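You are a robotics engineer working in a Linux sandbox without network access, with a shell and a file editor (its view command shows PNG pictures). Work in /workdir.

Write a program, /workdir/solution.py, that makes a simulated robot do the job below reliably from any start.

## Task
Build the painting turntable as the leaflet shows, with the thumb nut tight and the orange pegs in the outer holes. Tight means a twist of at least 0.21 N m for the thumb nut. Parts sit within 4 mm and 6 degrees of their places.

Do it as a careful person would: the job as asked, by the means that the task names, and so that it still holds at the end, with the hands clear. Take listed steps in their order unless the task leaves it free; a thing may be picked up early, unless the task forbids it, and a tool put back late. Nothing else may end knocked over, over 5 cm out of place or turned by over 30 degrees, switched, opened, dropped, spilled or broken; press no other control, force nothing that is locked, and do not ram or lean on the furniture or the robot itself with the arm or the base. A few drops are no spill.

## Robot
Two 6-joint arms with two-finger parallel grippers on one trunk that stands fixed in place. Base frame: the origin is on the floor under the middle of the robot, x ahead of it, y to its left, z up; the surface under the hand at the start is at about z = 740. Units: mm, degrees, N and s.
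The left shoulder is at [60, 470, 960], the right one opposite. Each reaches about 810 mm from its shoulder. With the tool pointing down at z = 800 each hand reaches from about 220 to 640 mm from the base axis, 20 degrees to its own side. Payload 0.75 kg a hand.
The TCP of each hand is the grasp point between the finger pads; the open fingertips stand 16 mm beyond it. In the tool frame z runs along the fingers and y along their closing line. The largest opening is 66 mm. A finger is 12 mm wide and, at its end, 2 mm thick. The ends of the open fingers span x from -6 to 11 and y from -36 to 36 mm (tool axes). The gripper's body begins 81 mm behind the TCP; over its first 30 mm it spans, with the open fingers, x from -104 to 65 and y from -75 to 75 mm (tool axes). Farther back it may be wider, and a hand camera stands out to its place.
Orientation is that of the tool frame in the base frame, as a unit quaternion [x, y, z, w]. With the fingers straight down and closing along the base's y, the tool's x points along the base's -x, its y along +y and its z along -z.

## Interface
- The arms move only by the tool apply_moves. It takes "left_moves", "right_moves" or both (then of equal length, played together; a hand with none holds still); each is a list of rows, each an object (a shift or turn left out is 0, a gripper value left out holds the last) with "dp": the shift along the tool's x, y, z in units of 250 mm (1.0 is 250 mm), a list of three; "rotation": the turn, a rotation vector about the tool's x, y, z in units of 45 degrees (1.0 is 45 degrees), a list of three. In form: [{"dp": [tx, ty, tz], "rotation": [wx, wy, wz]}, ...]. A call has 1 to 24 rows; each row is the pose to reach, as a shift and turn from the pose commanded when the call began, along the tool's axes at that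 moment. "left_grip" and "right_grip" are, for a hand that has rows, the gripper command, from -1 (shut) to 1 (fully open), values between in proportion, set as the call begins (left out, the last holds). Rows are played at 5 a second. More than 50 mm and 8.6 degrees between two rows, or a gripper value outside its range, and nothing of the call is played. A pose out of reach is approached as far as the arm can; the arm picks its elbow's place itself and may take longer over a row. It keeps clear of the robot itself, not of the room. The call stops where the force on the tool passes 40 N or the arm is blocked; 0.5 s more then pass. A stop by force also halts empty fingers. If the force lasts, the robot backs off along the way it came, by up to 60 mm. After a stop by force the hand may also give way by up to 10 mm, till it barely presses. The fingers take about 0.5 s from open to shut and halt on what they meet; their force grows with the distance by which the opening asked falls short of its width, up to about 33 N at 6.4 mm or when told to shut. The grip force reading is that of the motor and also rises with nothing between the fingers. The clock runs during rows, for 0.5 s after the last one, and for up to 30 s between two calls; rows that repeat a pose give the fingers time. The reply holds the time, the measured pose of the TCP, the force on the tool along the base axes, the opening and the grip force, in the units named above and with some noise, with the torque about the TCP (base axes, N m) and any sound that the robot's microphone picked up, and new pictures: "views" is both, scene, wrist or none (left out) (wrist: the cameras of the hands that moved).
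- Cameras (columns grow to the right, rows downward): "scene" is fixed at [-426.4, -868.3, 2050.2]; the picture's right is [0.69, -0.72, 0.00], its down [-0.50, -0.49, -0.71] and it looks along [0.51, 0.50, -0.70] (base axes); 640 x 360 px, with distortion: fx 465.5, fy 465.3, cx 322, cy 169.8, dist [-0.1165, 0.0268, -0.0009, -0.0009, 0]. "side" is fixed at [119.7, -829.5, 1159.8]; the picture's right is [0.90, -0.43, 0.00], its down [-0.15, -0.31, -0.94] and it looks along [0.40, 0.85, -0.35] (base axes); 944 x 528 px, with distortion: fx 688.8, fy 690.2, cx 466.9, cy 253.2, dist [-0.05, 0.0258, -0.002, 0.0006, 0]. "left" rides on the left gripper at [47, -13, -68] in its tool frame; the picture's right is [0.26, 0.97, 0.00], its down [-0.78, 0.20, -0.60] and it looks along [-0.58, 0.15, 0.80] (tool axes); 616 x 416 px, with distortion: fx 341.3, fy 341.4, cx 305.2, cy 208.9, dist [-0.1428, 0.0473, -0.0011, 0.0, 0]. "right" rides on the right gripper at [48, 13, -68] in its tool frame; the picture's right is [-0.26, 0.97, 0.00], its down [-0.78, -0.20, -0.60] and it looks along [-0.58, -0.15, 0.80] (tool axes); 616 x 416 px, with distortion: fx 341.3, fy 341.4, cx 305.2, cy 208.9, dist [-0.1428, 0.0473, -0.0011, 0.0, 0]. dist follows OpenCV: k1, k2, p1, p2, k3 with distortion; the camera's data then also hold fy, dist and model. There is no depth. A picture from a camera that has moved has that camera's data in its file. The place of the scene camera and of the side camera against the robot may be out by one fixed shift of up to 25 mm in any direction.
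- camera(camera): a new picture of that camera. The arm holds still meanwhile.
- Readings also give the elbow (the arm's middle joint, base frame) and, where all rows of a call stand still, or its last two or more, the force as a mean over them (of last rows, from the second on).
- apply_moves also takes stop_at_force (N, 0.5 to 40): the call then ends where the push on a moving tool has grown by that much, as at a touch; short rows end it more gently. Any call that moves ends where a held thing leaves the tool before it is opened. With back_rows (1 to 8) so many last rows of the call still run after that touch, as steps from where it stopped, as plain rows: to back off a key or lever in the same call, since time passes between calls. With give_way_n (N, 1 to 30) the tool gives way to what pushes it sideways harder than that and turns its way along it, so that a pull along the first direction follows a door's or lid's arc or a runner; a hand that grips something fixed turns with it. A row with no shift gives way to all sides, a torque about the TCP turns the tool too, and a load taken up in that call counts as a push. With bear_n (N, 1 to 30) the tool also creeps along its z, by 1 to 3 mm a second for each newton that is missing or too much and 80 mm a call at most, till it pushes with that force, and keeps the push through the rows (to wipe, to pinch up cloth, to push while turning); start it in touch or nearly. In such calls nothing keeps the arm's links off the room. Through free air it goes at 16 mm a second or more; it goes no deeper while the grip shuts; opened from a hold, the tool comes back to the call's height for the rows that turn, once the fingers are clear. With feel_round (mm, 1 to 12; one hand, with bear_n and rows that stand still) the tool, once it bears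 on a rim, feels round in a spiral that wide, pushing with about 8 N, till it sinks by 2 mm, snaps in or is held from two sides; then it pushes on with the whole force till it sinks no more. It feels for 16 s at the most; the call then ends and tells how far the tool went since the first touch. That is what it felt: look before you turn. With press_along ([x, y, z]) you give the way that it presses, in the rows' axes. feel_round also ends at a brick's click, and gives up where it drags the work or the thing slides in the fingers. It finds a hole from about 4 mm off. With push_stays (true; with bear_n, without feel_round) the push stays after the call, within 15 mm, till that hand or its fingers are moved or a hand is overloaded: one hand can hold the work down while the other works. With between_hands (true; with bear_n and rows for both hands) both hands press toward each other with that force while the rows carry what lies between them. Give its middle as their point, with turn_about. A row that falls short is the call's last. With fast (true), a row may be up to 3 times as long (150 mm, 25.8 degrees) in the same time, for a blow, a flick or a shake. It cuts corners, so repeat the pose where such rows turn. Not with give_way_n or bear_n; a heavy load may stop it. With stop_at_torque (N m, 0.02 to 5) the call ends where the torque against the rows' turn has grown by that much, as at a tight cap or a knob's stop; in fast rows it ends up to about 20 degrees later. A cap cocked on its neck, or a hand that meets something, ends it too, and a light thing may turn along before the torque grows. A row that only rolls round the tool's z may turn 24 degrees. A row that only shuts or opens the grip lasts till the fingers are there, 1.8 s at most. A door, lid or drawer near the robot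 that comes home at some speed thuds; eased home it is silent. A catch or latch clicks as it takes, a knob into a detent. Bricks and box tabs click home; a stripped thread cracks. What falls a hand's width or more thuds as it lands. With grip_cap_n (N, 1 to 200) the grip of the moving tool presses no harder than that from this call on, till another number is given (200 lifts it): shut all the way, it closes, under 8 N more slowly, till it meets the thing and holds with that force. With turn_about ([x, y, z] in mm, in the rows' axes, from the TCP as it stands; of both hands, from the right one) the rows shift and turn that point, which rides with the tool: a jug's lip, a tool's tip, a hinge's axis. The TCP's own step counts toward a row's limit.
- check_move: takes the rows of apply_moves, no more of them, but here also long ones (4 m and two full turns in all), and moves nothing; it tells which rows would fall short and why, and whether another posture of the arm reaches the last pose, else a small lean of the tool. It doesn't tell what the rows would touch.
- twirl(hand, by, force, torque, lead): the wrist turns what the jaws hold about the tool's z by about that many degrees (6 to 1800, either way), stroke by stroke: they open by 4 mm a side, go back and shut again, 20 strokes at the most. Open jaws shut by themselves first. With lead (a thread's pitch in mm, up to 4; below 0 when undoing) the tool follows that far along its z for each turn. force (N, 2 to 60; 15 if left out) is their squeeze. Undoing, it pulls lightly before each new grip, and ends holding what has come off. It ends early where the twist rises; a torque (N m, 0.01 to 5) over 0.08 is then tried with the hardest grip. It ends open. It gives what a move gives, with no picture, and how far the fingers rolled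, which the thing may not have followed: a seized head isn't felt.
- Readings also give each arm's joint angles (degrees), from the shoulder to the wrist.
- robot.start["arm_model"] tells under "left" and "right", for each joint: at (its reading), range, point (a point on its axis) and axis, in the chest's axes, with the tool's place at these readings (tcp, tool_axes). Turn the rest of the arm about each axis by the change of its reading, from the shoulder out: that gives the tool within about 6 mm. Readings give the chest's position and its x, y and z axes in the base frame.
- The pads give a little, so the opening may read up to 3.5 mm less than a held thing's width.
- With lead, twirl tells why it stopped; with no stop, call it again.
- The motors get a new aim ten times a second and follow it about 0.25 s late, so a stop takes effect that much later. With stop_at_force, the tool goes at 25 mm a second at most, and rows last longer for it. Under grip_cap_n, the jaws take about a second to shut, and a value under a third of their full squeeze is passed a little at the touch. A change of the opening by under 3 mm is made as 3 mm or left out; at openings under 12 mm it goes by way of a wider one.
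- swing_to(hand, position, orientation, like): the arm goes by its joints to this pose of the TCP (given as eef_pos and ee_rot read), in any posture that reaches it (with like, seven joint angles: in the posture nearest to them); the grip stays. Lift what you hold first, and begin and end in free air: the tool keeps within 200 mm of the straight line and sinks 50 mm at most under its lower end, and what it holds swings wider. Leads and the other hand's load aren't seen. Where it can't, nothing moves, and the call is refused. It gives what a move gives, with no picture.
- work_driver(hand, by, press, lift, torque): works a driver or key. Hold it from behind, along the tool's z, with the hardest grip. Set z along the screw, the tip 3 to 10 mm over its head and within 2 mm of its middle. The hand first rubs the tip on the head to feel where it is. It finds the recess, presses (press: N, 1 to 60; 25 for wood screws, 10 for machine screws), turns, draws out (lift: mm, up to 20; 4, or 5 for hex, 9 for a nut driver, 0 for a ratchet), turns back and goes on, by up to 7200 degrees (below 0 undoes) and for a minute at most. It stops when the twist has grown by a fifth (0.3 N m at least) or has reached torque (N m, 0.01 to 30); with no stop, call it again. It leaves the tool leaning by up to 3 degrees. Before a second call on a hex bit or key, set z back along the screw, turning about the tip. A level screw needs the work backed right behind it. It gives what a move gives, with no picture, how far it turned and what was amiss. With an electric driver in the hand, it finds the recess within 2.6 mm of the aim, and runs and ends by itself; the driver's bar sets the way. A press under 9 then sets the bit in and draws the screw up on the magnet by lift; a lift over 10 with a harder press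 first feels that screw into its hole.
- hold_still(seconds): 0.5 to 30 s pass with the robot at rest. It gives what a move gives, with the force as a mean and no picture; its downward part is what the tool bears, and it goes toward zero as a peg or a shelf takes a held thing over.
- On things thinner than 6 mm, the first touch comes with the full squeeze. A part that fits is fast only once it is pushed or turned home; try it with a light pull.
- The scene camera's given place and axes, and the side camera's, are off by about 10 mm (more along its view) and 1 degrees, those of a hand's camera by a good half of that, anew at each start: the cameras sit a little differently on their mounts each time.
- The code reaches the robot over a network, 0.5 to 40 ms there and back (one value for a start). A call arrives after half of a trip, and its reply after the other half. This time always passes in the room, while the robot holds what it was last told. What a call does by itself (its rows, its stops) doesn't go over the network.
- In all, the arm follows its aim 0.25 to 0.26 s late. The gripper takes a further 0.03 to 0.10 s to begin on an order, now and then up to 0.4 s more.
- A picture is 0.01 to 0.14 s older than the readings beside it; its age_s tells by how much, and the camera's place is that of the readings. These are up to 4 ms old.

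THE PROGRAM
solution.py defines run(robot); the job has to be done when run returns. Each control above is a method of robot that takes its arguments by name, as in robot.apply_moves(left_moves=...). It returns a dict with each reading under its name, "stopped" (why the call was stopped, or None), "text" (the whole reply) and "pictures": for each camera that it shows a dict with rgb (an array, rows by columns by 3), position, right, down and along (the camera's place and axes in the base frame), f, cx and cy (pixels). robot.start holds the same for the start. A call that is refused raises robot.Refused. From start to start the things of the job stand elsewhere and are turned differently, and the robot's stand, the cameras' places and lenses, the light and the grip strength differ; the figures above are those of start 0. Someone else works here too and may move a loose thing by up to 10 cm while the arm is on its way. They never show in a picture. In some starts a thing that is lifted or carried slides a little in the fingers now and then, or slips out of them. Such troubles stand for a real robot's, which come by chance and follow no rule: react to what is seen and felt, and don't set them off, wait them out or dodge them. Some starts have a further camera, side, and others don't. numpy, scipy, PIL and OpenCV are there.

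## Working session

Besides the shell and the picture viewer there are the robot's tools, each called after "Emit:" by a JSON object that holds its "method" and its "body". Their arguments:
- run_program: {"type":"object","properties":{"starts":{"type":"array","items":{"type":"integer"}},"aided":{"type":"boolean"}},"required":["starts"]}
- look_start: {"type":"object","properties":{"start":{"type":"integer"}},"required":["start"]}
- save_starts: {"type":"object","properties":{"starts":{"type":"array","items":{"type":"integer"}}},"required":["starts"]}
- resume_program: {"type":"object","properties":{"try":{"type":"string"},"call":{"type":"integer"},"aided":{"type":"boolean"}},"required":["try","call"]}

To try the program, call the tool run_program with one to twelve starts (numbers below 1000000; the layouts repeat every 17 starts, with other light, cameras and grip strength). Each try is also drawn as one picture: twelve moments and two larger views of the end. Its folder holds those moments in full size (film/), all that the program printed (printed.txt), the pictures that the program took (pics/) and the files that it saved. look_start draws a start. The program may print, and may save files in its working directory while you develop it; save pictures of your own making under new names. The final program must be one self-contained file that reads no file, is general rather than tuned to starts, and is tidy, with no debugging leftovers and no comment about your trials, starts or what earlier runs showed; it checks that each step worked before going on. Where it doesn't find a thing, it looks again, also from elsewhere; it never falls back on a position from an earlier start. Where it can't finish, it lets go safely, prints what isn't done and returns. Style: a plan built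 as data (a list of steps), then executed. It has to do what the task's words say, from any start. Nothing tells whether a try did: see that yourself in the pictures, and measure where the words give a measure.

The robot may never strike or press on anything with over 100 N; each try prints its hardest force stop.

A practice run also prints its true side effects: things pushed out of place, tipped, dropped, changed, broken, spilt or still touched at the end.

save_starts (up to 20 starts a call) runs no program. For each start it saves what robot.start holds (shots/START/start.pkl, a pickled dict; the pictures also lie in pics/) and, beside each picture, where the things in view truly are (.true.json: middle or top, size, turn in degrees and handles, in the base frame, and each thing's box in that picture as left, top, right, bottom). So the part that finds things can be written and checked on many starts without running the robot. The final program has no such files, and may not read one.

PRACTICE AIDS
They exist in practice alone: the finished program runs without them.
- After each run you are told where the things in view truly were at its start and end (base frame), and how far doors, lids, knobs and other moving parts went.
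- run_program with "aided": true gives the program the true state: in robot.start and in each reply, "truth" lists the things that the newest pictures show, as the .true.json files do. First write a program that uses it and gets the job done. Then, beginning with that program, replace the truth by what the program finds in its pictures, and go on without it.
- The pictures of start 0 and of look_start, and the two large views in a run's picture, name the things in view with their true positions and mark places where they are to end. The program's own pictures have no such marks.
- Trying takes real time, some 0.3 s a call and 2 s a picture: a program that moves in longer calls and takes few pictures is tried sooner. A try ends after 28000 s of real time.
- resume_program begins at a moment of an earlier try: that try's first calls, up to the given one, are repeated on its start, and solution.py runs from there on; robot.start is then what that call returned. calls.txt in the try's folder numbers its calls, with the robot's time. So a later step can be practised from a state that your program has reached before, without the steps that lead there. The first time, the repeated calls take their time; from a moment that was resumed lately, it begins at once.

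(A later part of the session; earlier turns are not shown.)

```bash
cd /workdir && cat src/i_fitting.py
```

```text
# ---------------------------------------------------------------- building

TRIES = 5
HELD_YAW = 104.0
HOPS = [(*(0.8 * np.sqrt(n) * np.array([np.cos(2.4 * n), np.sin(2.4 * n)])), 0) for n in range(10)]
STANDING = [1.5, 1.5, 0.6, 0.2, 0.2, 0.4]
SWINGING = [2.0, 2.0, 0.6, 0.3, 0.3, 2.0]
SEATED = [1.5, 1.5, 2.0, 2.0, 2.0, 3.0]
SNUG, FIRM, TIGHT = 0.07, 0.24, 0.28    # N m on the nut


@dataclass(eq=False)
class Seat:
    """Where a part belongs."""
    part: Shape
    host: tuple        # the kind of part that takes it, and which one of those
    pose: np.ndarray   # in the host's axes
    mouth: float       # how far above its place it begins to enter
    tilts: tuple = TILTS
    push: float = 10.0  # how far beyond its place the hand aims, to push it home


class Builder(Preparer):
    """Fits the parts."""

    watch = None   # while one camera watches the other hand: the correction of its pose

    def host_of(self, seat):
        return self.bench.fitted(seat.host[0])[seat.host[1]]

    def posts_of(self, seat):
        point = put(self.bench.base.pose, at(seat.pose))
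        return sorted(self.bench.fitted(POST), key=lambda post: norm(at(post.pose) - point))[:2]

    def place_of(self, seat):
        place = self.host_of(seat).pose @ seat.pose
        if seat.part is HUB:
            place = shift(*at(place)) @ turn('z', HELD_YAW)
        if seat.part is PANEL:
            a, b = [put(inv(place) @ post.pose, UP * POST_HEIGHT) * (1, 1, 0) for post in self.posts_of(seat)]
            place = place @ shift(*(a + b) / 2) @ turn('z', wrap(bearing_of(b - a), 180))
        return place

    def fetch(self, arm, seat):
        """Takes a part for a seat, by way of a free spot if need be."""
        place = self.place_of(seat)
        task = [place @ same for same in KINDS[seat.part].alike], seat.tilts, seat.mouth + 22
        for _ in range(5):
            things = [thing for thing in self.bench.loose(seat.part) if thing.pose[2, 2] * place[2, 2] > -0.5]
            things.sort(key=lambda thing: norm(at(thing.pose) - arm.shoulder))
            for thing in things:
                if self.choose_grasp(arm, thing, *task):
                    return self.take(arm, thing, *task)
            if not things or seat.part is PANEL:    # a panel does not stand outside its rack
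                break
            spots = self.free_places(arm, things[0])[::2]
            spots = [spot for spot in spots if self.choose_grasp(arm, Thing(seat.part, spot), *task)]
            if not spots:
                break
            self.move_aside(arm, things[0], spots)
        raise Trouble('no %s is at hand' % seat.part.name)

    # -- measuring the load and its seat

    def offset_of(self, things, picture, others, place, offset=np.eye(4), half=4.0, doubt=STANDING):
        """How far things seem shifted in a picture, near a place."""
        host, pivot = joined(things), shift(*at(place))
        pose = offset @ host.pose
        if half:
            steps = grid(x=(half, 1), y=(half, 1), rz=(doubt[5] // 1.5 * 1.5, 1.5))
            pose, _ = seek(host.shape, [pose], [picture], steps, 1.0, others, pivot)
        fit = refine([(picture, host.shape)], pose, doubt, others, pivot, 2.0, offset @ host.pose)
        note('  host', picture.arm.side, things[0].shape.name, fit, 'change', step_of(inv(pivot) @ fit.pose @ inv(host.pose) @ pivot))  # dbg
        snap('host ' + things[0].shape.name, picture, [(host.shape, fit.pose)], others)  # dbg
        if half and fit.seen > 0.05 and fit.match < 0.4:
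            raise Trouble('the %s is not where it was' % things[0].shape.name)
        return fit.pose @ inv(host.pose) if fit.good(0.45, 0.04, 0.2) else offset

    def landmarks(self, seat):
        return [self.host_of(seat)] if seat.part is PEG else self.bench.standing()

    def see_host(self, arm, seat, picture):
        """Measures what the load goes onto; returns how far the seat seems out of its place."""
        marks, turning = self.landmarks(seat), self.bench.turning()
        if seat.part is PEG:
            if picture.arm is not arm:
                self.see_cross(picture, 8, self.hiding(arm, *turning))
            return self.offset_of(marks, picture, self.hiding(arm, *marks), self.place_of(seat), doubt=SWINGING)
        offset = self.offset_of(marks, picture, self.hiding(arm, *marks), self.place_of(seat))
        if seat.host[0] is HUB and self.bench.fitted(CROSS_ARM):
            others = self.hiding(arm, *turning)
            self.see_cross(picture, 8, others, offset)
            offset = self.offset_of(turning, picture, others, self.place_of(seat), offset, 0.0)
        return offset

    def start_watch(self, holder, seat, place):
        """A camera judges the depth of its own hand's load badly, so the other one watches."""
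        arm, load, marks = self.other(holder), holder.load, joined(self.landmarks(seat))
        arm.grip(WIDEST)
        picture, lowered = arm.look(), place @ inv(load.pose)
        scenes = [(marks.shape, marks.pose, self.hiding(holder, *self.landmarks(seat)))]
        scenes += [(seat.part, tool @ load.pose, np.r_[self.bench.solids(load.thing), holder.hand.solids_at(tool)])
                   for tool in (holder.pose, lowered)]

        def worth(tool):
            picture.pose = tool @ arm.mount
            return min(Sight(picture, shape, pose, others).sharpness(pose, holder.pose)
                       for shape, pose, others in scenes)

        point = at(place) + UP * (seat.mouth + 10)
        views = [view_pose(arm, point, azimuth, slant, distance, 0, 16) for azimuth in range(15, 166, 15)
                 for slant in (68, 56, 44) for distance in (170, 220, 280)]
        views = [tool for tool in views if arm.joints_for(tool, slack=-2.0) is not None
                 and self.room(arm, tool, self.bodies(holder, lowered)) > 28]
        if not views:
            raise Trouble('there is no view of the %s' % seat.part.name)
        self.travel(arm, max(views, key=worth))
        note('  watch', arm.pose, worth(arm.pose), len(views))  # dbg
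        self.watch = np.eye(4)

    def watched(self, arm):
        """The other camera's picture, set to agree with this arm's; none if it does not watch."""
        if self.watch is None:
            return []
        picture = self.other(arm).look()
        picture.pose = self.watch @ picture.pose
        return [picture]

    def line_up(self, arm, seat, same):
        """Measures the load and its seat; returns the pose that the load must get."""
        pictures = [arm.look()] + ([] if self.watch is None else [self.other(arm).look()])
        offsets = [self.see_host(arm, seat, picture) for picture in pictures[::-1]]
        if pictures[1:]:
            self.watch = offsets[1] @ inv(offsets[0])
            pictures[1].pose = self.watch @ pictures[1].pose
        self.see_load(arm, pictures)
        return offsets[-1] @ self.place_of(seat) @ same

    def peg_is_in(self, arm, seat):
        """The cross dips under a peg that has missed its hole, so its height there tells too little."""
        picture, bar, place = self.watched(arm)[0], self.host_of(seat), self.place_of(seat)
        middle = shift(*at(self.bench.fitted(HUB)[0].pose)) @ turn('z', bearing_of(at(place) - at(bar.pose)))
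        dips = [middle @ turn('y', angle) @ inv(middle) for angle in np.arange(0, 9, 1.5)]
        shape, others = joined([bar]).shape, self.hiding(arm, bar)
        pose, _ = seek(shape, [dip @ bar.pose for dip in dips], [picture],
                       grid(x=(3, 1), y=(3, 1), rz=(3, 1)), 1.0, others, middle)
        fit = refine([(picture, shape)], pose, SEATED, others, place, 1.5)
        place, others = fit.pose @ seat.pose, self.hiding(arm, arm.load.thing, bar)
        pose, _ = seek(PEG, [lifted(place, height) for height in range(0, 13, 3)], [picture],
                       grid(x=(2, 1), y=(2, 1), z=(1.5, 0.75)), 1.0, others)
        note('  peg in?', fit, 'peg', put(inv(place), at(pose)))  # dbg
        snap('peg in', picture, [(shape, fit.pose), (PEG, pose)], others)  # dbg
        return fit.good(0.5, 0.1) and at(pose)[2] - at(place)[2] < 5

    # -- putting the load in

    def height(self, arm, place):
        """How far the load is above its place."""
        feet = arm.load.thing.kind.feet
        return (put(arm.pose @ arm.load.pose, feet) - put(place, feet))[:, 2].max()

    def enter(self, arm, seat, place):
        """Leads the load into the mouth of its seat."""
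        tool, feet = place @ inv(arm.load.pose), put(arm.load.pose, KINDS[seat.part].feet)
        arm.settle(lifted(tool, seat.mouth + 6), 0.5, feet)
        start = self.height(arm, place)
        note('  above', arm.miss(tool, feet).round(1).tolist())  # dbg
        arm.sink(tool, np.linspace(start, seat.mouth - 8, 5))
        if self.height(arm, place) > seat.mouth - 5 and arm.force[2] < 6:
            arm.sink(tool, np.linspace(seat.mouth - 8, seat.mouth - 12, 3))
        self.see_load(arm, [arm.look()] + self.watched(arm))
        note('  entered to', self.height(arm, place), 'of', seat.mouth, inv(place) @ arm.pose @ arm.load.pose, arm.force)  # dbg
        return self.height(arm, place) < seat.mouth - 4.5

    def lower(self, arm, seat, place):
        """Pushes the load down until it goes no further; tells whether it is then home."""
        tool, aim = place @ inv(arm.load.pose), self.height(arm, place) - 3
        arm.dip(lifted(tool, aim))
        while aim > -seat.push and self.height(arm, place) < aim + (6 if arm.force[2] > 4 else 14):
            step = np.clip(aim / 2, 4, 18)
            arm.sink(tool, np.linspace(aim, aim - step, 4))
            aim -= step
        self.see_load(arm, [arm.look()] + self.watched(arm))
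        left = self.height(arm, place)
        note('  lowered to', left, 'aim', aim, inv(place) @ arm.pose @ arm.load.pose, arm.force)  # dbg
        arm.sink(tool, np.linspace(aim, left - 1, 3))
        return left < 2.5 and (seat.part is not PEG or self.peg_is_in(arm, seat))

    def insert(self, arm, seat, same):
        self.travel(arm, lifted(self.place_of(seat) @ same @ inv(arm.load.pose), seat.mouth + 20))
        if seat.part in (PEG, POST, PANEL):
            self.start_watch(arm, seat, self.place_of(seat) @ same)
        for hop in HOPS:
            place = shift(*hop) @ self.line_up(arm, seat, same)
            if self.enter(arm, seat, place) and self.lower(arm, seat, place):
                return
            self.rise(arm, seat.mouth + 22 - self.height(arm, place))
        raise Trouble('the %s does not go in' % seat.part.name)

    def seems_seated(self, thing, picture):
        if thing in self.bench.turning():
            self.see_cross(picture, 8, self.bench.solids(*self.bench.turning()))
        others = self.bench.solids(thing)
        pose, _ = seek(thing.shape, [thing.pose], [picture], grid(x=(3, 1), y=(3, 1)), 1.0, others)
        fit = refine([(picture, thing.shape)], pose, SEATED, others, reach=1.5)
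        off = step_of(inv(thing.pose) @ fit.pose)
        note('fitted', thing.shape.name, fit, 'off', off.round(1))  # dbg
        snap('fitted ' + thing.shape.name, picture, [(thing.shape, fit.pose)], others)  # dbg
        return fit.sure(0.1) and np.abs(off[1:3]).max() < 3.5 and norm(off[3:5]) < 5

    def check_seated(self, arm, thing):
        """Looks at a part that has been let go, from further sides if it does not seem right."""
        if not self.seems_seated(thing, arm.look()):
            views = self.views_of(arm, thing.middle, 190)
            if not any(self.seems_seated(thing, self.look_from(arm, pose)) for pose in views):
                self.lose(thing)

    def fit(self, seat):
        kind = KINDS[seat.part]
        arm = self.use(kind.side)
        self.look_at_work(arm)
        if seat.part is PANEL:
            self.look_at_posts(arm, self.posts_of(seat))
        self.fetch(arm, seat)
        thing = arm.load.thing
        place, opening = self.best_place(arm, [self.place_of(seat) @ same for same in kind.alike], seat.mouth + 22)
        self.insert(arm, seat, inv(self.place_of(seat)) @ place)
        self.watch = None
        self.let_go(arm, opening)
        self.bench.add_fitted(thing, self.place_of(seat))
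        self.check_seated(arm, thing)

    # -- the panels

    def look_at_posts(self, arm, posts):
        """Measures how the posts lean in their sockets."""
        for post in posts:
            view = next(self.views_of(arm, put(post.pose, UP * POST_HEIGHT), 160), None)
            if view is None:
                continue
            picture, others, base = self.look_from(arm, view), self.bench.solids(post), self.bench.base
            picture.pose = inv(self.offset_of([base], picture, self.bench.solids(base), post.pose)) @ picture.pose
            pose, _ = seek(POST, [post.pose], [picture], grid(rx=(3, 0.5), ry=(3, 0.5)), 0.8, others, post.pose)
            fit = refine([(picture, POST)], pose, [0.4, 0.4, 0.5, 2, 2, 2], others, pose, 1.5)
            note('  post', fit, 'top', put(inv(self.bench.base.pose) @ fit.pose, UP * POST_HEIGHT).round(1))  # dbg
            snap('post', picture, [(POST, fit.pose)], others)  # dbg
            if fit.good():
                post.pose = fit.pose

    # -- the cross and its nut

    def turn_cross(self, yaw, within):
        """Turns the cross until one of its arms points this way."""
        arm, upper, axis = self.use('right'), self.bench.fitted(CROSS_ARM)[-1], self.bench.base.pose
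        for _ in range(4):
            self.look_at_work(arm)
            angle = wrap(yaw - yaw_of(upper.pose), 90)
            if abs(angle) < within:
                return
            swings = [axis @ turn('z', share * angle) @ inv(axis) for share in np.linspace(0, 1, 5)]
            grasp = self.choose_grasp(arm, upper, [swings[-1] @ upper.pose @ same for same in CROSS_ARMS.alike])
            if grasp is None:
                raise Trouble('there is no way to take hold of the cross')
            tool = lifted(grasp.tool, 3)
            arm.grip(grasp.opening)
            self.travel(arm, lifted(tool, 45))
            arm.settle(lifted(tool, 25), 1.0)
            arm.peck(tool, 15)
            arm.grip(0)
            for swing in swings[1:]:
                arm.steer(swing @ tool, 0.3)
            self.bench.spin(angle)
            self.let_go(arm, grasp.opening)
        raise Trouble('the cross does not turn')

    def square_cross(self):
        self.turn_cross(yaw_of(self.bench.base.pose), 2.0)

    def hold_cross(self):
        """The left hand takes the end of a cross arm, so that the hub cannot turn."""
        self.turn_cross(HELD_YAW, 4.0)
        arm, hub = self.use('left'), self.bench.fitted(HUB)[0]
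        end = hub.pose @ turn('z', 90 * round((HELD_YAW - yaw_of(hub.pose)) / 90)) @ shift(z=HUB_BODY)
        tool = end @ hold_at(shift(74, 0, 0), 60)
        arm.grip(44)
        self.travel(arm, lifted(tool, 47))
        arm.settle(lifted(tool, 24), 1.0)
        arm.peck(tool, 16)
        arm.grip(0)
        note('  holds', arm.width, arm.joints)  # dbg
        if abs(arm.width - ARM_WIDTH) > 4:
            self.let_go(arm, 44)
            raise Trouble('the left hand has missed the cross')
        self.stay(arm)

    def free_cross(self):
        self.park(self.arms['right'])
        self.dismiss(self.arms['left'])
        self.let_go(self.arms['left'], 44)

    def measure_cross(self):
        """The arms have some play, so each is measured for itself once the nut has clamped them."""
        arm = self.use('right')
        self.look_at_work(arm)
        picture, axis = arm.look(), self.bench.base.pose
        for bar in self.bench.fitted(CROSS_ARM):
            others = self.bench.solids(bar)
            change = self.offset_of([bar], picture, others, bar.pose, doubt=SWINGING)
            bar.pose = axis @ turn('z', yaw_of(change)) @ inv(axis) @ bar.pose

    def stroke_start(self, arm, tools):
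        """Of these poses, the one from which the wrist has half a turn clear of the left hand."""
        return min(tools, key=lambda tool: abs(arm.joints_for(tool, slack=200)[5] + 125))

    def start_nut(self, seat):
        """Sets the nut on the stud and turns it until a light pull does not lift it."""
        arm = self.use('right')
        self.fetch(arm, seat)
        nut, place = arm.load.thing, self.place_of(seat)
        tools = [place @ same @ inv(arm.load.pose) for same in NUTS.alike]
        same = inv(place) @ self.stroke_start(arm, tools) @ arm.load.pose
        for hop in HOPS:
            self.travel(arm, lifted(self.place_of(seat) @ same @ inv(arm.load.pose), seat.mouth + 20))
            tool, feet = shift(*hop) @ self.line_up(arm, seat, same) @ inv(arm.load.pose), at(arm.load.pose)
            arm.settle(lifted(tool, seat.mouth + 7), 0.5, feet)
            arm.sink(tool, np.linspace(arm.miss(tool, feet)[2], seat.mouth - 5, 5))
            note('  nut rests', arm.miss(tool, feet))  # dbg
            arm.roll(180)
            before = arm.pose
            arm.steer(before, force=UP * 8)
            rise = arm.miss(before)[2]
            note('  nut pulled', rise, arm.force)  # dbg
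            arm.steer(before)
            if rise < 5.5:
                self.let_go(arm, 44)
                self.bench.add_fitted(nut, self.place_of(seat))
                return
            self.rise(arm, 20)
        raise Trouble('the nut does not take the thread')

    def stroke(self, arm, tool):
        """Turns the nut by half a turn, or until it is tight; returns the most twist that it took."""
        arm.grip(44)
        self.travel(arm, lifted(tool, 22))
        arm.peck(tool @ turn('z', -12), 8, learn=0.5)
        friction = np.mean([arm.roll(4) for _ in range(3)])
        arm.grip(0)
        if abs(arm.width - NUT_WIDTH) > 4:
            self.lose(self.bench.fitted(NUT)[0])
        turned, twists = 10, [0.0, arm.roll(10) - friction]
        while turned < 180 and np.mean(twists[-2:]) < TIGHT and arm.width > NUT_WIDTH - 3:
            angle = min(180 - turned, 22 if max(twists[-2:]) < SNUG else 5)
            twists.append(arm.roll(angle) - friction)
            note('      . roll', angle, twists[-1], arm.width, arm.joints[5], arm.force, arm.reply['left_eef_pos'], arm.reply['left_force'])  # dbg
            turned += angle
        note('  stroke', turned, friction, np.round(twists[1:], 2), arm.width, arm.miss(tool, UP * 16).round(1))  # dbg
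        arm.roll(arm.joints[5] - arm.command[5])
        arm.grip(44)
        self.rise(arm, 22)
        return np.convolve(twists, [0.5, 0.5]).max()

    def tighten_nut(self, seat):
        """A grip that slips before the nut is tight must bring it to firm three times."""
        if not self.bench.fitted(NUT):
            self.start_nut(seat)
        arm, nut = self.use('right'), self.bench.fitted(NUT)[0]
        hold = hold_at(shift(-TIP[0], 0, 8), 0)
        tool, twists = self.stroke_start(arm, [nut.pose @ same @ hold for same in NUTS.alike]), []
        for _ in range(20):
            twists.append(self.stroke(arm, tool))
            if twists[-1] >= TIGHT or sum(twist >= FIRM for twist in twists) >= 3:
                return
        raise Trouble('the nut does not get tight')

    # -- checking the whole, and troubles

    def inspect(self):
        """Looks the finished turntable over."""
        self.square_cross()
        arm = self.use('right')
        unseen = [thing for shape in (NUT, PEG, POST, PANEL) for thing in self.bench.fitted(shape)]
        for distance in (300, 240):
            for pose in self.views_of(arm, put(self.bench.base.pose, UP * 50), distance):
                picture = self.look_from(arm, pose)
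                unseen = [thing for thing in unseen if not self.seems_seated(thing, picture)]
                if not unseen:
                    return
        raise Trouble('not seen in place: ' + ', '.join(thing.shape.name for thing in unseen))

    def free_hand(self, arm):
        """Backs off and sets down what the hand still holds."""
        with suppress(Trouble):
            arm.relax()
        if arm.load:
            arm.grip(0)
            if arm.width < 0.5 * arm.load.width:
                self.bench.things.remove(arm.load.thing)
                arm.load = None
        if not arm.load:
            arm.grip(arm.width + 14)
        with suppress(Trouble):
            self.rise(arm, arm.free_height - at(arm.pose)[2])
        if arm.load:
            thing = arm.load.thing
            self.park(self.other(arm))
            self.see_load(arm, [arm.look()])
            self.set_down(arm, [thing.pose @ same for same in PANELS.alike] if thing.shape is PANEL
                          else self.free_places(arm, thing))

    def recover(self):
        self.watch = None
        for arm in self.arms.values():
            if not arm.station:
                self.free_hand(arm)
        for side in self.arms:
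            if self.bench.loose(RACK) and self.missing(side):
                self.survey(self.use(side))

    def carry_out(self, step):
        """Tries a step until it has worked; False if it never does."""
        name, action, *details = step
        for attempt in range(TRIES):
            try:
                if attempt:
                    self.recover()
                action(self, *details)
                return True
            except Exception as trouble:    # a Trouble, a refused call or a measurement that makes no sense
                print('Trouble in the step "%s": %s' % (name, trouble))
                note('TROUBLE', name, trouble, __import__('traceback').format_exc(limit=-4))  # dbg
        return False

    def stand_clear(self):
        for arm in self.arms.values():
            self.dismiss(arm)
        for action, arm in itertools.product((self.free_hand, self.park), self.arms.values()):
            try:
                action(arm)
            except Exception as trouble:
                print('The %s hand is not clear: %s' % (arm.side, trouble))
```

```bash
cd /workdir && cat dev/lg.sh; ls runs/062_start89 | head -50; grep -n -i "trouble\|step " runs/062_start89/printed.txt | cut -c1-160 | tail -40
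```

```text
#!/bin/bash
# usage: lg.sh rundir [from-step] [to-step]
grep -v '      \. \|travel\| lag \|^  File\|^    [a-z~^]\|^$\|  base \| drag ' /workdir/runs/$1/log.txt | sed -n "/step ${2:-[0-9]*} /,/step ${3:-99} /p" | cut -c1-${W:-190}
calls.txt
film
film.png
log.txt
pics
printed.txt
snaps
solution.py
state_10_357.pkl
state_11_410.pkl
state_12_645.pkl
state_13_650.pkl
state_14_655.pkl
state_15_693.pkl
state_16_737.pkl
state_17_782.pkl
state_18_824.pkl
state_19_846.pkl
state_1_43.pkl
state_20_888.pkl
state_21_932.pkl
state_22_973.pkl
state_23_1018.pkl
state_24_1074.pkl
state_2_69.pkl
state_3_92.pkl
state_4_170.pkl
state_5_191.pkl
state_6_231.pkl
state_7_271.pkl
state_8_308.pkl
state_9_347.pkl
1:Trouble in the step "fit panel 2": the left arm was stopped
2:Trouble in the step "fit panel 2": the panel does not go in
3:Trouble in the step "fit panel 2": the panel cannot be brought to its place
4:Trouble in the step "fit panel 2": the panel cannot be brought to its place
5:failed in step 24
```

```bash
cd /workdir && cat dev/runner.py; cat dev/off.py; cat tmp/ed.py
```

```text
import os
os.environ.setdefault('OMP_NUM_THREADS','1'); os.environ.setdefault('OPENBLAS_NUM_THREADS','1')
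import sys,pickle,time,json,traceback,io
import sol
from sol import *
cv2.setNumThreads(1)
class Proxy:
    def __init__(s,robot): s.r=robot; s.start=robot.start; s.Refused=robot.Refused
    def __getattr__(s,name):
        f=getattr(s.r,name)
        def g(**k):
            sol.CALLS[0]+=1; r=f(**k)
            t=r.get('text','')
            for l in t.splitlines():
                if any(w in l.lower() for w in ('sound','heard','stopped','reach','slid','left the')): note('!!',l[:200])
            return r
        return g
SHARED={'shape:'+s.name:s for s in list(KINDS)+[BASE,LEAFLET,RACK,STAND,hand_shape(22)]}
class P(pickle.Pickler):
    def persistent_id(s,o):
        if isinstance(o,Proxy): return 'robot'
        if isinstance(o,Shape) and o.name!='hand': return 'shape:'+o.name
def load(f,robot):
    class U(pickle.Unpickler):
        def persistent_load(s,i): return robot if i=='robot' else SHARED[i]
    return U(open(f,'rb')).load()
def save(b,f):
    for a in b.arms.values(): a.reply={k:v for k,v in a.reply.items() if k!='pictures'}
    P(open(f,'wb')).dump(b)
def run(robot):
    cfg=json.load(open('/workdir/dev/cfg.json')); robot=Proxy(robot); sol.LOG[0]=open('log.txt','w'); t0=time.time()
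    first=0
    if cfg.get('state'):
        b=load(cfg['state'],robot); first,sol.CALLS[0]=map(int,os.path.basename(cfg['state'])[:-4].split('_')[1:])
        first=cfg.get('first',first)
        for a in b.arms.values(): a.__dict__.setdefault('station',None); a.__dict__.setdefault('free_height',740)
        for t in cfg.get('do',[]): exec(t,dict(vars(sol),b=b))
    else: b=Builder(robot)
    if cfg.get('script'):
        exec(open(cfg['script']).read(),dict(vars(sol),b=b,robot=robot,save=save)); return
    sol.TRIES=cfg.get('tries',sol.TRIES)
    for i in range(first,min(len(PLAN),cfg.get('last',99))):
        note('=== step',i,PLAN[i][0],'wall %.0f cpu %.0f'%(time.time()-t0,time.process_time()))
        try:
            if not b.carry_out(PLAN[i]): print('failed in step',i); b.stand_clear(); return
        except Exception: note(traceback.format_exc()); print('crashed in step',i,traceback.format_exc()[-400:]); return
        save(b,'state_%d_%d.pkl'%(i+1,sol.CALLS[0]))
    if not cfg.get('last'): b.stand_clear()
    print('done wall %.0f cpu %.0f calls %d'%(time.time()-t0,time.process_time(),sol.CALLS[0]))
import os
os.environ.setdefault('OMP_NUM_THREADS','1'); os.environ.setdefault('OPENBLAS_NUM_THREADS','1')
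import sys; sys.path.insert(0,'/workdir/dev')
from dbg import *
import runner,sol
sol.LOG[0]=None
def state(f): return runner.load(f,None)
def snapload(f):
    p,items,others=pickle.load(open(f,'rb')); return p,[(SHAPES[n],po) for n,po in items],others
def rect(p,pose,half=(20,20),s=15,grid=5,g=.5):
    xs=(np.arange(2*half[0]*s)+.5)/s-half[0]; ys=half[1]-(np.arange(2*half[1]*s)+.5)/s
    pts=np.dstack(np.meshgrid(xs,ys,[0.])); u=p.project(put(pose,pts)).astype('f4')
    im=cv2.remap(bgr(p,g),u[...,0],u[...,1],cv2.INTER_CUBIC)
    for x in np.arange(-200,200,grid):
        for y in np.arange(-200,200,grid):
            c=(int((x+half[0])*s),int((half[1]-y)*s))
            cv2.circle(im,c,2 if (x or y) else 4,(0,255,255) if (x%10 or y%10) else (255,0,255),-1)
    return im
def pics(run,b,side,lo,hi):
    import json
    from PIL import Image
    arm=b.arms[side]; given=b.calibration.given[list(b.arms).index(side)]; out=[]
    for f in sorted(glob.glob('/workdir/runs/%s/pics/*_%s.png'%(run,side))):
        if lo<=int(os.path.basename(f).split('_')[0])<=hi:
            d=json.load(open(f[:-3]+'json')); d['rgb']=np.array(Image.open(f).convert('RGB'))
            j,w=arm.joints,arm.width
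            arm.joints=arm.solve(camera_pose(d)@inv(given)); arm.width=66; arm.reply={'pictures':{side:d}}
            out.append(Picture(arm)); out[-1].name=os.path.basename(f); arm.joints,arm.width=j,w
    return out
A,B,C,D,E,F,G,H,I=['/workdir/src/'+n+'.py' for n in 'a_geometry b_arm c_shapes d_picture e_calibration f_finding g_handling h_building i_fitting'.split()]
J='/workdir/src/j_plan.py'
def sub(p,a,b,n=1):
    s=open(p).read(); assert s.count(a)>=1,(p,a); assert n==0 or s.count(a)==1,('many',p,a); open(p,'w').write(s.replace(a,b))
def cut(p,a,z,new):
    s=open(p).read(); i=s.index(a); j=s.index(z,i+1) if z else len(s); open(p,'w').write(s[:i]+new+s[j:])
```

```bash
cd /workdir && W=200 dev/lg.sh 062_start89 24 | head -120
```

```text
1074 === step 24 fit panel 2 wall 2484 cpu 300
1079   work [(330.7 33.2 767.1 y-2.9 l0.0) m0.97 s0.68 t1.00] was (330.7 33.3 767.3 y-2.9 l0.0)
1079   cross [(330.4 32.1 775.8 y88.9 l0.4) m0.84 s0.87 t1.00] spin -0.03
1081   host left base [(330.4 33.4 767.5 y-2.9 l0.0) m1.00 s0.28 t1.00] change [-0.2   0.1   0.07 -0.01  0.03 -0.05]
1081   post [(435.6 128.0 751.3 y-3.1 l0.0) m0.87 s1.00 t1.00] top [100.  100.   79.9]
1083   host left base [(331.0 33.2 767.3 y-3.0 l0.0) m1.00 s0.31 t1.00] change [ 0.25 -0.14  0.01  0.   -0.   -0.06]
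1083   post [(425.5 -71.7 751.1 y-3.0 l0.1) m0.91 s1.00 t0.97] top [ 100.1 -100.2   79.8]
1083   grasp panel (493.5 246.1 748.0 y-0.2 l0.0) tool (499.4 246.1 821.8 y179.8 l168.0) cost 9.50 opening 25
1086   see panel [(493.6 246.1 747.6 y-0.3 l0.0) m0.96 s0.67 t0.69] moved [ 0.1 -0.  -0.4]
1089   see panel [(494.9 246.1 746.2 y-0.3 l0.0) m0.92 s0.68 t0.68] moved [ 1.3  0.  -1.4]
1092   shut 1.90 23.80 error [-0.05  0.01  0.49 -0.06 -0.01  0.25]
1096   load panel [(494.2 247.2 783.0 y-0.3 l0.3) m0.91 s0.18 t0.67] change [ 0.01  0.16 -0.02  0.21 -0.49  0.04] or 0.86 [-2.   0.1 -0.1  0.2  2.3 -0.1] width 1.90
1097 !! heard: thud
1097 !! stopped in row 11 (left hand): the held thing left the tool; the commanded pose is now the measured one
1097 TROUBLE fit panel 2 the left arm was stopped Traceback (most recent call last):
sol.Trouble: the left arm was stopped
1114   find panel [(498.2 220.6 748.0 y16.3 l0.0) m0.37 s0.91 t0.74]
1114   find panel [(584.3 174.0 748.0 y-0.4 l0.0) m0.25 s0.70 t0.14]
1114   find panel [(470.4 258.2 748.0 y5.8 l0.0) m0.18 s1.00 t0.20]
1114   find panel [(754.7 143.4 748.0 y79.3 l0.0) m0.30 s0.71 t0.20]
1114   find panel [(582.1 206.3 748.0 y-0.5 l0.0) m0.39 s0.83 t0.44]
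1114   find panel [(397.3 174.9 748.0 y-0.2 l0.0) m0.30 s0.72 t0.10]
1122   find panel [(403.4 174.6 748.0 y179.7 l0.0) m0.35 s0.68 t0.13]
1122   find panel [(585.4 173.9 748.0 y-0.3 l0.0) m0.31 s0.70 t0.07]
1122   find panel [(498.6 218.1 748.0 y13.7 l0.0) m0.42 s0.91 t0.90]
1122   find panel [(743.5 146.4 748.0 y87.2 l0.0) m0.33 s0.69 t0.28]
1122   find panel [(483.6 230.6 748.0 y27.3 l0.0) m0.21 s0.92 t0.72]
1122   find panel [(489.6 178.3 748.0 y177.4 l0.0) m0.42 s0.85 t0.77]
1142   find panel [(498.7 217.7 748.0 y11.2 l0.0) m0.53 s0.54 t0.98]
1142   find panel [(399.7 174.8 748.0 y179.5 l0.0) m0.39 s0.70 t0.04]
1142   find panel [(587.0 206.2 748.0 y-0.2 l0.0) m0.27 s0.74 t0.29]
1142   find panel [(743.8 154.0 748.0 y72.2 l0.0) m0.25 s0.95 t0.27]
1142   find panel [(754.5 115.0 748.0 y90.4 l0.0) m0.19 s0.84 t0.29]
1147   find panel [(495.9 228.6 748.0 y11.2 l0.0) m0.33 s0.68 t0.92]
1147   find panel [(399.7 174.8 748.0 y179.5 l0.0) m0.39 s0.70 t0.04]
1147   find panel [(588.6 206.3 748.0 y-0.2 l0.0) m0.27 s0.74 t0.29]
1147   find panel [(743.8 154.0 748.0 y72.2 l0.0) m0.25 s0.95 t0.27]
1147   find panel [(754.5 115.0 748.0 y90.4 l0.0) m0.19 s0.84 t0.29]
1165   find panel [(497.6 228.9 748.0 y11.2 l0.0) m0.55 s0.84 t0.80]
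1165   find panel [(399.6 179.2 748.0 y-3.1 l0.0) m0.41 s0.60 t0.52]
1165   find panel [(591.0 247.7 748.0 y11.3 l0.0) m0.22 s0.95 t0.38]
1165   find panel [(411.9 208.6 748.0 y176.4 l0.0) m0.21 s0.78 t0.38]
1174   find panel [(491.2 227.9 748.0 y11.4 l0.0) m0.57 s0.90 t0.84]
1177   work [(330.8 33.0 767.1 y-2.8 l0.0) m0.96 s0.67 t1.00] was (330.7 33.2 767.3 y-2.9 l0.0)
1177   cross [(330.6 31.9 775.9 y89.0 l0.4) m0.84 s0.86 t1.00] spin 0.02
1179   host left base [(330.9 33.3 767.4 y-2.9 l0.0) m1.00 s0.24 t1.00] change [ 0.17  0.18  0.05 -0.01  0.02 -0.05]
1179   post [(435.6 128.0 751.2 y-3.1 l0.0) m0.85 s1.00 t1.00] top [100.  100.   79.9]
1181   host left base [(330.8 32.8 767.5 y-2.9 l0.0) m1.00 s0.34 t1.00] change [-0.19 -0.35  0.08  0.01  0.02 -0.09]
1181   post [(425.8 -71.8 750.9 y-3.1 l0.1) m0.86 s1.00 t0.97] top [ 100.1 -100.1   79.6]
1181   grasp panel (491.2 227.9 748.0 y11.4 l0.0) tool (515.3 232.8 823.2 y11.4 l168.0) cost 15.09 opening 15
1185   see panel [(484.9 221.9 748.1 y11.1 l0.0) m0.87 s0.63 t0.78] moved [-6.3 -6.   0.1]
1185   grasp panel (484.9 221.9 748.1 y11.1 l0.0) tool (460.8 217.1 823.3 y-168.9 l168.0) cost 18.76 opening 25
1189   see panel [(495.5 230.0 748.7 y11.3 l0.0) m0.74 s0.67 t0.74] moved [10.6  8.1  0.5]
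1189   grasp panel (495.5 230.0 748.7 y11.3 l0.0) tool (519.6 234.8 823.8 y11.3 l168.0) cost 12.79 opening 15
1193   see panel [(484.3 222.1 748.7 y11.1 l0.0) m0.86 s0.65 t0.79] moved [-11.2  -7.9   0.1]
1197   see panel [(487.8 222.7 748.7 y11.1 l0.0) m0.70 s0.63 t0.77] moved [ 3.5  0.6 -0. ]
1200   shut 2.20 24.30 error [-0.15  0.2  -0.62 -0.18  0.16  0.27]
1204   load panel [(487.9 227.0 784.3 y10.4 l0.5) m0.07 s0.15 t0.00] change [-0.01 -0.01 -0.03  0.13  0.24  0.08] or 0.21 [ 1.2 -0.  -7.8 -0.2 16.4  0. ] width 1.90
1209   watch (316.5 -44.2 929.8 y-128.5 l132.5) 8.58 23
1211   host right base [(332.1 33.7 767.2 y-2.9 l0.1) m0.97 s0.29 t1.00] change [ 1.23  0.56 -0.13  0.1  -0.01 -0.05]
1211   host left base [(330.3 32.6 767.2 y-2.9 l0.0) m0.99 s0.08 t1.00] change [-0.5  -0.51 -0.04  0.   -0.05 -0.05]
1211   load panel [(429.8 28.3 866.6 y87.1 l0.7) m0.07 s0.76 t0.89] change [-0.89 -0.01 -0.13 -0.   -0.81 -0.06] or 0.20 [ 5.4  0.1 -7.6 -0.8  4.4 -0.2] width 1.90
1214   above [[0.2, -0.2, 86.2], [0.2, -0.2, 85.7]]
1217   load panel [(430.4 28.2 838.3 y87.4 l0.2) m0.03 s0.76 t0.86] change [ 0.3  -0.01  0.18  0.01  0.14 -0.03] or 0.08 [ 4.2  0.1 -7.9 -0.4  8.1  0.1] width 1.90
1217   entered to 71.44 of 80.00 (0.3 -0.1 71.4 y0.2 l0.2) [ 1.16 -0.84  1.6 ]
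1223   load panel [(431.0 21.6 791.5 y87.0 l1.3) m0.23 s0.71 t0.65] change [ 0.39 -0.06  0.77 -0.01 -0.22 -0.09] or 0.36 [-4.8 -0.1  6.6 -0.  -0.7 -0.1] width 1.90
1223   lowered to 26.20 aim 16.22 (-5.8 -1.1 25.0 y-0.3 l1.1) [ 2.63 -3.82 12.39]
1231   host right base [(332.2 34.0 766.9 y-2.9 l0.1) m0.94 s0.30 t1.00] change [ 1.34  0.86 -0.55 -0.08  0.09 -0.1 ]
1231   host left base [(330.2 32.6 767.4 y-2.9 l0.0) m0.93 s0.09 t1.00] change [-0.65 -0.53  0.05 -0.01 -0.02 -0.07]
1231   load panel [(428.2 22.1 867.4 y86.6 l0.6) m0.20 s0.74 t0.63] change [-1.19 -0.01 -0.2  -0.   -0.11  0.03] or 0.13 [ 0.2  0.  -6.2 -0.  16.8  0.1] width 1.90
1233   above [[0.0, -0.1, 86.8], [0.1, -0.1, 86.9]]
1236   load panel [(430.0 27.4 839.0 y87.3 l0.3) m0.12 s0.75 t0.62] change [-0.59  0.02  0.04 -0.03  0.23  0.08] or 0.16 [ 2.1 -0.  -8.6 -0.3 20.1 -0.2] width 1.90
1236   entered to 71.69 of 80.00 (-0.3 -0.5 71.6 y0.2 l0.1) [ 0.65 -0.86  2.04]
1242   load panel [(432.3 24.4 792.7 y87.1 l0.9) m0.22 s0.65 t0.64] change [-0.02  0.   -0.08 -0.01  0.24 -0.  ] or 0.12 [ 0.2  0.  -3.1 -0.2 17.9 -0.1] width 1.90
1242   lowered to 26.70 aim 16.35 (-3.8 -2.9 25.4 y-0.0 l1.0) [ 0.55 -0.78  8.65]
1250   host right base [(332.5 34.2 767.3 y-2.9 l0.1) m0.96 s0.30 t1.00] change [ 1.63  1.03 -0.2  -0.04  0.07 -0.12]
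1250   host left base [(330.2 32.7 767.3 y-2.8 l0.0) m0.94 s0.09 t1.00] change [-0.64 -0.31 -0.01  0.01 -0.01  0.02]
1250   load panel [(430.1 25.2 867.0 y87.5 l0.8) m0.17 s0.75 t0.65] change [-0.04  0.02  0.25 -0.12 -0.12 -0.21] or 0.12 [ 0.9  0.  -5.3 -0.3 18.2  0. ] width 1.90
1254   above [[0.0, 0.3, 86.5], [0.1, 0.3, 86.5]]
1257   load panel [(430.7 26.9 838.2 y87.5 l0.4) m0.12 s0.74 t0.64] change [-0.14 -0.    0.46 -0.01  0.4   0.03] or 0.15 [ 2.5  0.  -8.3 -0.2 20.3 -0.1] width 1.90
1257   entered to 71.51 of 80.00 (0.2 -0.4 71.5 y0.2 l0.1) [ 0.92 -1.01  1.93]
1263   load panel [(433.8 23.2 792.4 y87.5 l0.8) m0.09 s0.71 t0.62] change [ 0.71 -0.01  0.01 -0.01  0.3   0.  ] or 0.14 [-0.   0.  -2.1 -0.1 18.1  0. ] width 1.90
1263   lowered to 27.09 aim 16.25 (-4.2 -3.7 25.4 y0.2 l1.1) [ 2.18 -2.45 12.28]
1271   host right base [(332.0 34.0 767.1 y-2.9 l0.1) m0.94 s0.30 t1.00] change [ 1.18  0.75 -0.44 -0.04  0.1  -0.12]
1271   host left base [(330.1 32.4 767.3 y-2.8 l0.0) m0.91 s0.09 t1.00] change [-0.78 -0.5  -0.01 -0.   -0.01  0.04]
1271   load panel [(430.9 22.4 865.9 y87.4 l1.2) m0.23 s0.74 t0.65] change [-0.57  0.03  0.1  -0.06 -0.12 -0.01] or 0.08 [-1.2  0.  -2.1 -0.2 16.7 -0.1] width 1.90
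1273   above [[-0.3, -0.2, 87.2], [0.3, -0.2, 86.5]]
1276   load panel [(430.9 28.6 838.0 y87.2 l0.2) m0.13 s0.75 t0.62] change [ 0.02 -0.    0.06 -0.05  0.02  0.01] or 0.15 [ 2.4  0.  -8.5 -0.2 19.8 -0.1] width 1.90
1276   entered to 71.07 of 80.00 (-0.1 -0.1 70.7 y-0.1 l0.2) [ 0.78 -0.86  1.67]
1282   load panel [(434.1 23.9 793.1 y87.6 l1.4) m0.09 s0.65 t0.64] change [-0.09 -0.    0.21 -0.02 -0.05  0.02] or 0.13 [-0.3  0.  -2.9 -0.1 17.9  0.1] width 1.90
1282   lowered to 27.79 aim 16.04 (-4.4 -3.5 25.9 y0.4 l1.4) [ 0.67 -1.22 10.94]
1290   host right base [(332.1 34.0 767.1 y-2.9 l0.1) m0.95 s0.30 t1.00] change [ 1.21  0.84 -0.38 -0.01  0.1  -0.12]
1290   host left base [(330.3 32.3 767.1 y-2.7 l0.1) m0.93 s0.09 t1.00] change [-0.52 -0.56 -0.1   0.01 -0.07  0.07]
1290   load panel [(431.0 26.1 866.3 y87.8 l0.7) m0.19 s0.75 t0.64] change [ 0.31 -0.1   0.04  0.09  0.06 -0.19] or 0.12 [ 1.   0.  -3.9 -0.2 17.7  0. ] width 1.90
1294   above [[0.3, -0.2, 86.7], [-0.1, -0.1, 86.4]]
1297   load panel [(428.7 27.9 838.2 y87.5 l0.1) m0.13 s0.74 t0.61] change [ 0.72 -0.    0.01  0.03  0.13  0.05] or 0.13 [ 4.1  0.1 -7.9 -0.1 20.  -0. ] width 1.90
1297   entered to 71.32 of 80.00 (-0.1 -0.2 71.2 y0.2 l0.1) [ 0.59 -0.71  1.6 ]
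1303   load panel [(432.4 25.3 791.8 y87.3 l0.6) m0.23 s0.70 t0.65] change [ 1.61 -0.07  0.09  0.03  0.56 -0.17] or 0.16 [ 1.  -0.1 -3.1 -0.2 17.9 -0.1] width 1.90
1303   lowered to 26.71 aim 16.16 (-3.9 -3.9 25.3 y-0.2 l1.0) [ 1.57 -1.63 10.18]
1311   host right base [(332.1 34.2 767.1 y-2.9 l0.1) m0.96 s0.30 t1.00] change [ 1.29  0.96 -0.38 -0.    0.09 -0.12]
1311   host left base [(330.2 32.9 767.0 y-2.9 l0.1) m0.98 s0.09 t1.00] change [-0.66 -0.27 -0.15  0.03 -0.09 -0.09]
1311   load panel [(430.4 24.9 866.2 y87.2 l0.8) m0.15 s0.75 t0.65] change [ 0.17  0.01  0.29 -0.08 -0.21 -0.15] or 0.15 [-0.9  0.1 -4.8 -0.2 17.   0. ] width 1.90
1315   above [[0.3, 0.2, 86.7], [-0.4, 0.2, 86.6]]
1318   load panel [(430.7 27.1 836.1 y87.0 l0.7) m0.13 s0.74 t0.63] change [ 0.24 -0.02 -0.16  0.01 -0.72 -0.1 ] or 0.17 [ 2.5 -0.  -8.6 -0.2 19.9 -0.1] width 1.90
1318   entered to 68.60 of 80.00 (0.8 0.8 68.5 y-0.2 l0.3) [-3.21  3.43 -0.49]
1324   load panel [(434.8 23.2 792.5 y87.4 l1.1) m0.08 s0.71 t0.63] change [ 0.68 -0.01  0.02  0.03  0.02  0.02] or 0.17 [ 0.7  0.1 -3.1 -0.  18.2  0.1] width 1.90
1324   lowered to 27.07 aim 14.80 (-4.1 -3.5 25.5 y0.3 l1.1) [ 0.27 -0.3  10.85]
1332   host right base [(332.1 34.3 767.0 y-2.9 l0.1) m0.96 s0.29 t1.00] change [ 1.26  1.06 -0.47  0.    0.09 -0.13]
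1332   host left base [(330.4 32.7 767.0 y-2.9 l0.1) m0.95 s0.09 t1.00] change [-0.46 -0.44 -0.13  0.02 -0.09 -0.07]
1332   load panel [(431.4 24.0 866.1 y87.2 l0.7) m0.17 s0.74 t0.63] change [-0.45  0.02 -0.01 -0.03 -0.11  0.03] or 0.12 [ 5.7 -0.  -8.6 -0.1 17.  -0.1] width 1.90
1338   above [[-0.1, -0.3, 87.0], [0.5, -0.3, 86.4]]
1341   load panel [(430.4 28.1 839.3 y87.0 l1.0) m0.12 s0.74 t0.64] change [-0.04  0.01  0.01  0.01 -0.81  0.11] or 0.17 [ 2.2 -0.  -8.5 -0.3 20.  -0.1] width 1.90
1341   entered to 72.04 of 80.00 (-0.4 -0.9 71.8 y-0.1 l0.3) [ 0.96 -0.72  1.84]
1347   load panel [(433.0 25.5 793.2 y87.5 l1.2) m0.10 s0.66 t0.65] change [ 0.19 -0.02 -0.04  0.07 -0.05 -0.04] or 0.13 [-0.  -0.  -3.1 -0.2 17.9 -0.1] width 1.90
1347   lowered to 27.80 aim 16.52 (-4.0 -3.6 26.0 y0.3 l1.2) [ 1.13 -1.36 10.21]
1355   host right base [(332.1 34.2 767.0 y-2.9 l0.1) m0.96 s0.30 t1.00] change [ 1.24  0.98 -0.44  0.    0.09 -0.12]
1355   host left base [(330.2 32.9 767.1 y-2.8 l0.1) m0.96 s0.09 t1.00] change [-0.69 -0.11 -0.14  0.04 -0.04 -0.  ]
1355   load panel [(430.2 27.6 866.0 y87.3 l0.7) m0.21 s0.74 t0.59] change [ 0.5  -0.05 -0.41 -0.17 -0.16 -0.09] or 0.09 [ 0.8  0.  -5.  -0.2 18.2  0. ] width 1.90
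1360   above [[-0.1, 0.0, 86.0], [0.3, -0.0, 85.9]]
1363   load panel [(430.0 26.9 837.8 y87.3 l0.4) m0.16 s0.73 t0.58] change [ 0.67 -0.02  0.21 -0.    0.29 -0.03] or 0.17 [ 4.  -0.1 -7.9 -0.1 21.1 -0.2] width 1.90
```

```bash
cd /workdir && ls runs/062_start89/snaps | awk -F_ '$1>=1090 && $1<=1225' | grep jpg; ls runs/062_start89/film; cat dev/mont.py; grep -n -i "side effect\|dropped\|slip" runs/062_start89/*.txt | head
```

```text
1096_load_panel.jpg
1177_cross.jpg
1177_work.jpg
1179_host_base.jpg
1179_post.jpg
1181_host_base.jpg
1181_post.jpg
1185_see_panel.jpg
1189_see_panel.jpg
1193_see_panel.jpg
1197_see_panel.jpg
1204_load_panel.jpg
1211_host_base.jpg
1211_load_panel.jpg
1217_load_panel.jpg
1223_load_panel.jpg
00_0s.png
01_51s.png
02_115s.png
03_243s.png
04_386s.png
05_611s.png
06_848s.png
07_1044s.png
08_1288s.png
09_1768s.png
10_2180s.png
11_2606s.png
import sys,cv2,numpy as np,os
def mont(files,out,cols=3,scale=1.0,rot=False,crop=None):
    ims=[]
    for f in files:
        i=cv2.imread(f) if isinstance(f,str) else f.copy()
        if crop: i=i[crop[1]:crop[3],crop[0]:crop[2]].copy()
        if rot: i=i[::-1,::-1].copy()
        i=cv2.resize(i,None,fx=scale,fy=scale,interpolation=cv2.INTER_CUBIC if scale>=1 else cv2.INTER_AREA)
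        if isinstance(f,str): cv2.putText(i,os.path.basename(f)[:-4],(5,18),0,.6,(0,255,255),1)
        ims.append(i)
    H=max(i.shape[0] for i in ims);W=max(i.shape[1] for i in ims)
    ims=[cv2.copyMakeBorder(i,0,H-i.shape[0],0,W-i.shape[1],0) for i in ims]
    cols=min(cols,len(ims))
    while len(ims)%cols: ims.append(ims[0]*0)
    cv2.imwrite(out,np.vstack([np.hstack(ims[k:k+cols]) for k in range(0,len(ims),cols)]))
if __name__=='__main__':
    mont(sys.argv[4:],sys.argv[1],int(sys.argv[2]),float(sys.argv[3]))
```

View /workdir/runs/062_start89/film.png

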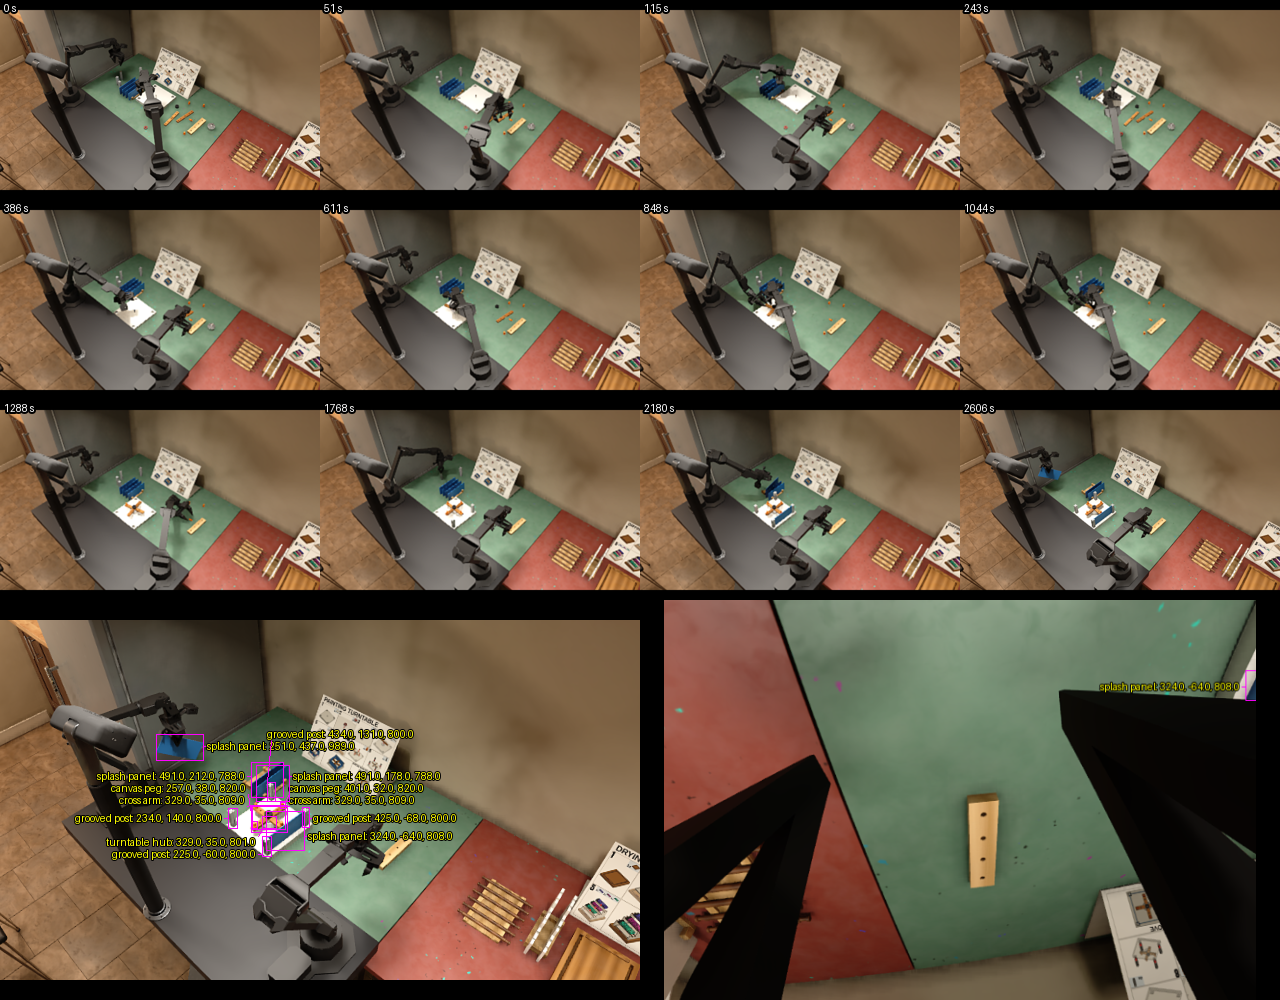

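```bash
cd /workdir && S=runs/062_start89/snaps; python3 dev/mont.py tmp/m.png 3 0.8 $S/1096_load_panel.jpg $S/1185_see_panel.jpg $S/1189_see_panel.jpg $S/1197_see_panel.jpg $S/1204_load_panel.jpg $S/1211_load_panel.jpg; grep -n "^109[5-9]\|^110[0-2]" runs/062_start89/log.txt | cut -c1-220; sed -n 1094,1100p runs/062_start89/calls.txt | cut -c1-250
```

```text
1219:1095       . l z859.7 e [-1.3  0.4 -3.8] r [ 0.3  0.5 -0.2] dq [-0.05  0.48 -0.04  0.05  0.14  0.09] tr [-0.1 -1.3 -0.3  0.8 -0.  -0.8] F [ 1. -0. -4.]  
1220:1096   load panel [(494.2 247.2 783.0 y-0.3 l0.3) m0.91 s0.18 t0.67] change [ 0.01  0.16 -0.02  0.21 -0.49  0.04] or 0.86 [-2.   0.1 -0.1  0.2  2.3 -0.1] width 1.90
1221:1096   travel left 3 5.00 12.50
1222:1097 !! heard: thud
1223:1097 !! stopped in row 11 (left hand): the held thing left the tool; the commanded pose is now the measured one
1224:1097 TROUBLE fit panel 2 the left arm was stopped Traceback (most recent call last):
1238:1098       . r z1020.9 e [-2.  -0.3 -0.5] r [0.9 0.  0. ] dq [-1.11 -0.49  0.42  0.95  0.01 -1.19] tr [ 1.1  0.1 -0.4 -1.   0.   1.1] F [3. 1. 2.] hold 
1239:1100       . r z1028.3 e [-3.8 -1.3 -1.7] r [ 1.1 -0.3  0.2] dq [-1.54 -1.12  1.05  1.08 -0.27 -1.77] tr [ 1.5  0.1 -1.2 -1.1  0.4  1.8] F [ 0.  0. -3.] hold 
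1240:1101       . l z979.0 e [3.6 0.2 3.3] r [ 0.1 -1.   0.3] dq [-0.02  0.02 -0.77  0.6  -0.1  -0.3 ] tr [-0.2 -0.3  0.7  0.2  0.1 -0.3] F [-1.  1. -2.] hold 
1094 2051.8 s apply_moves
1095 2053.0 s apply_moves
1096 2053.7 s apply_moves
1097 2058.3 s apply_moves
1098 2059.0 s apply_moves
1099 2060.1 s apply_moves
1100 2061.0 s apply_moves
```

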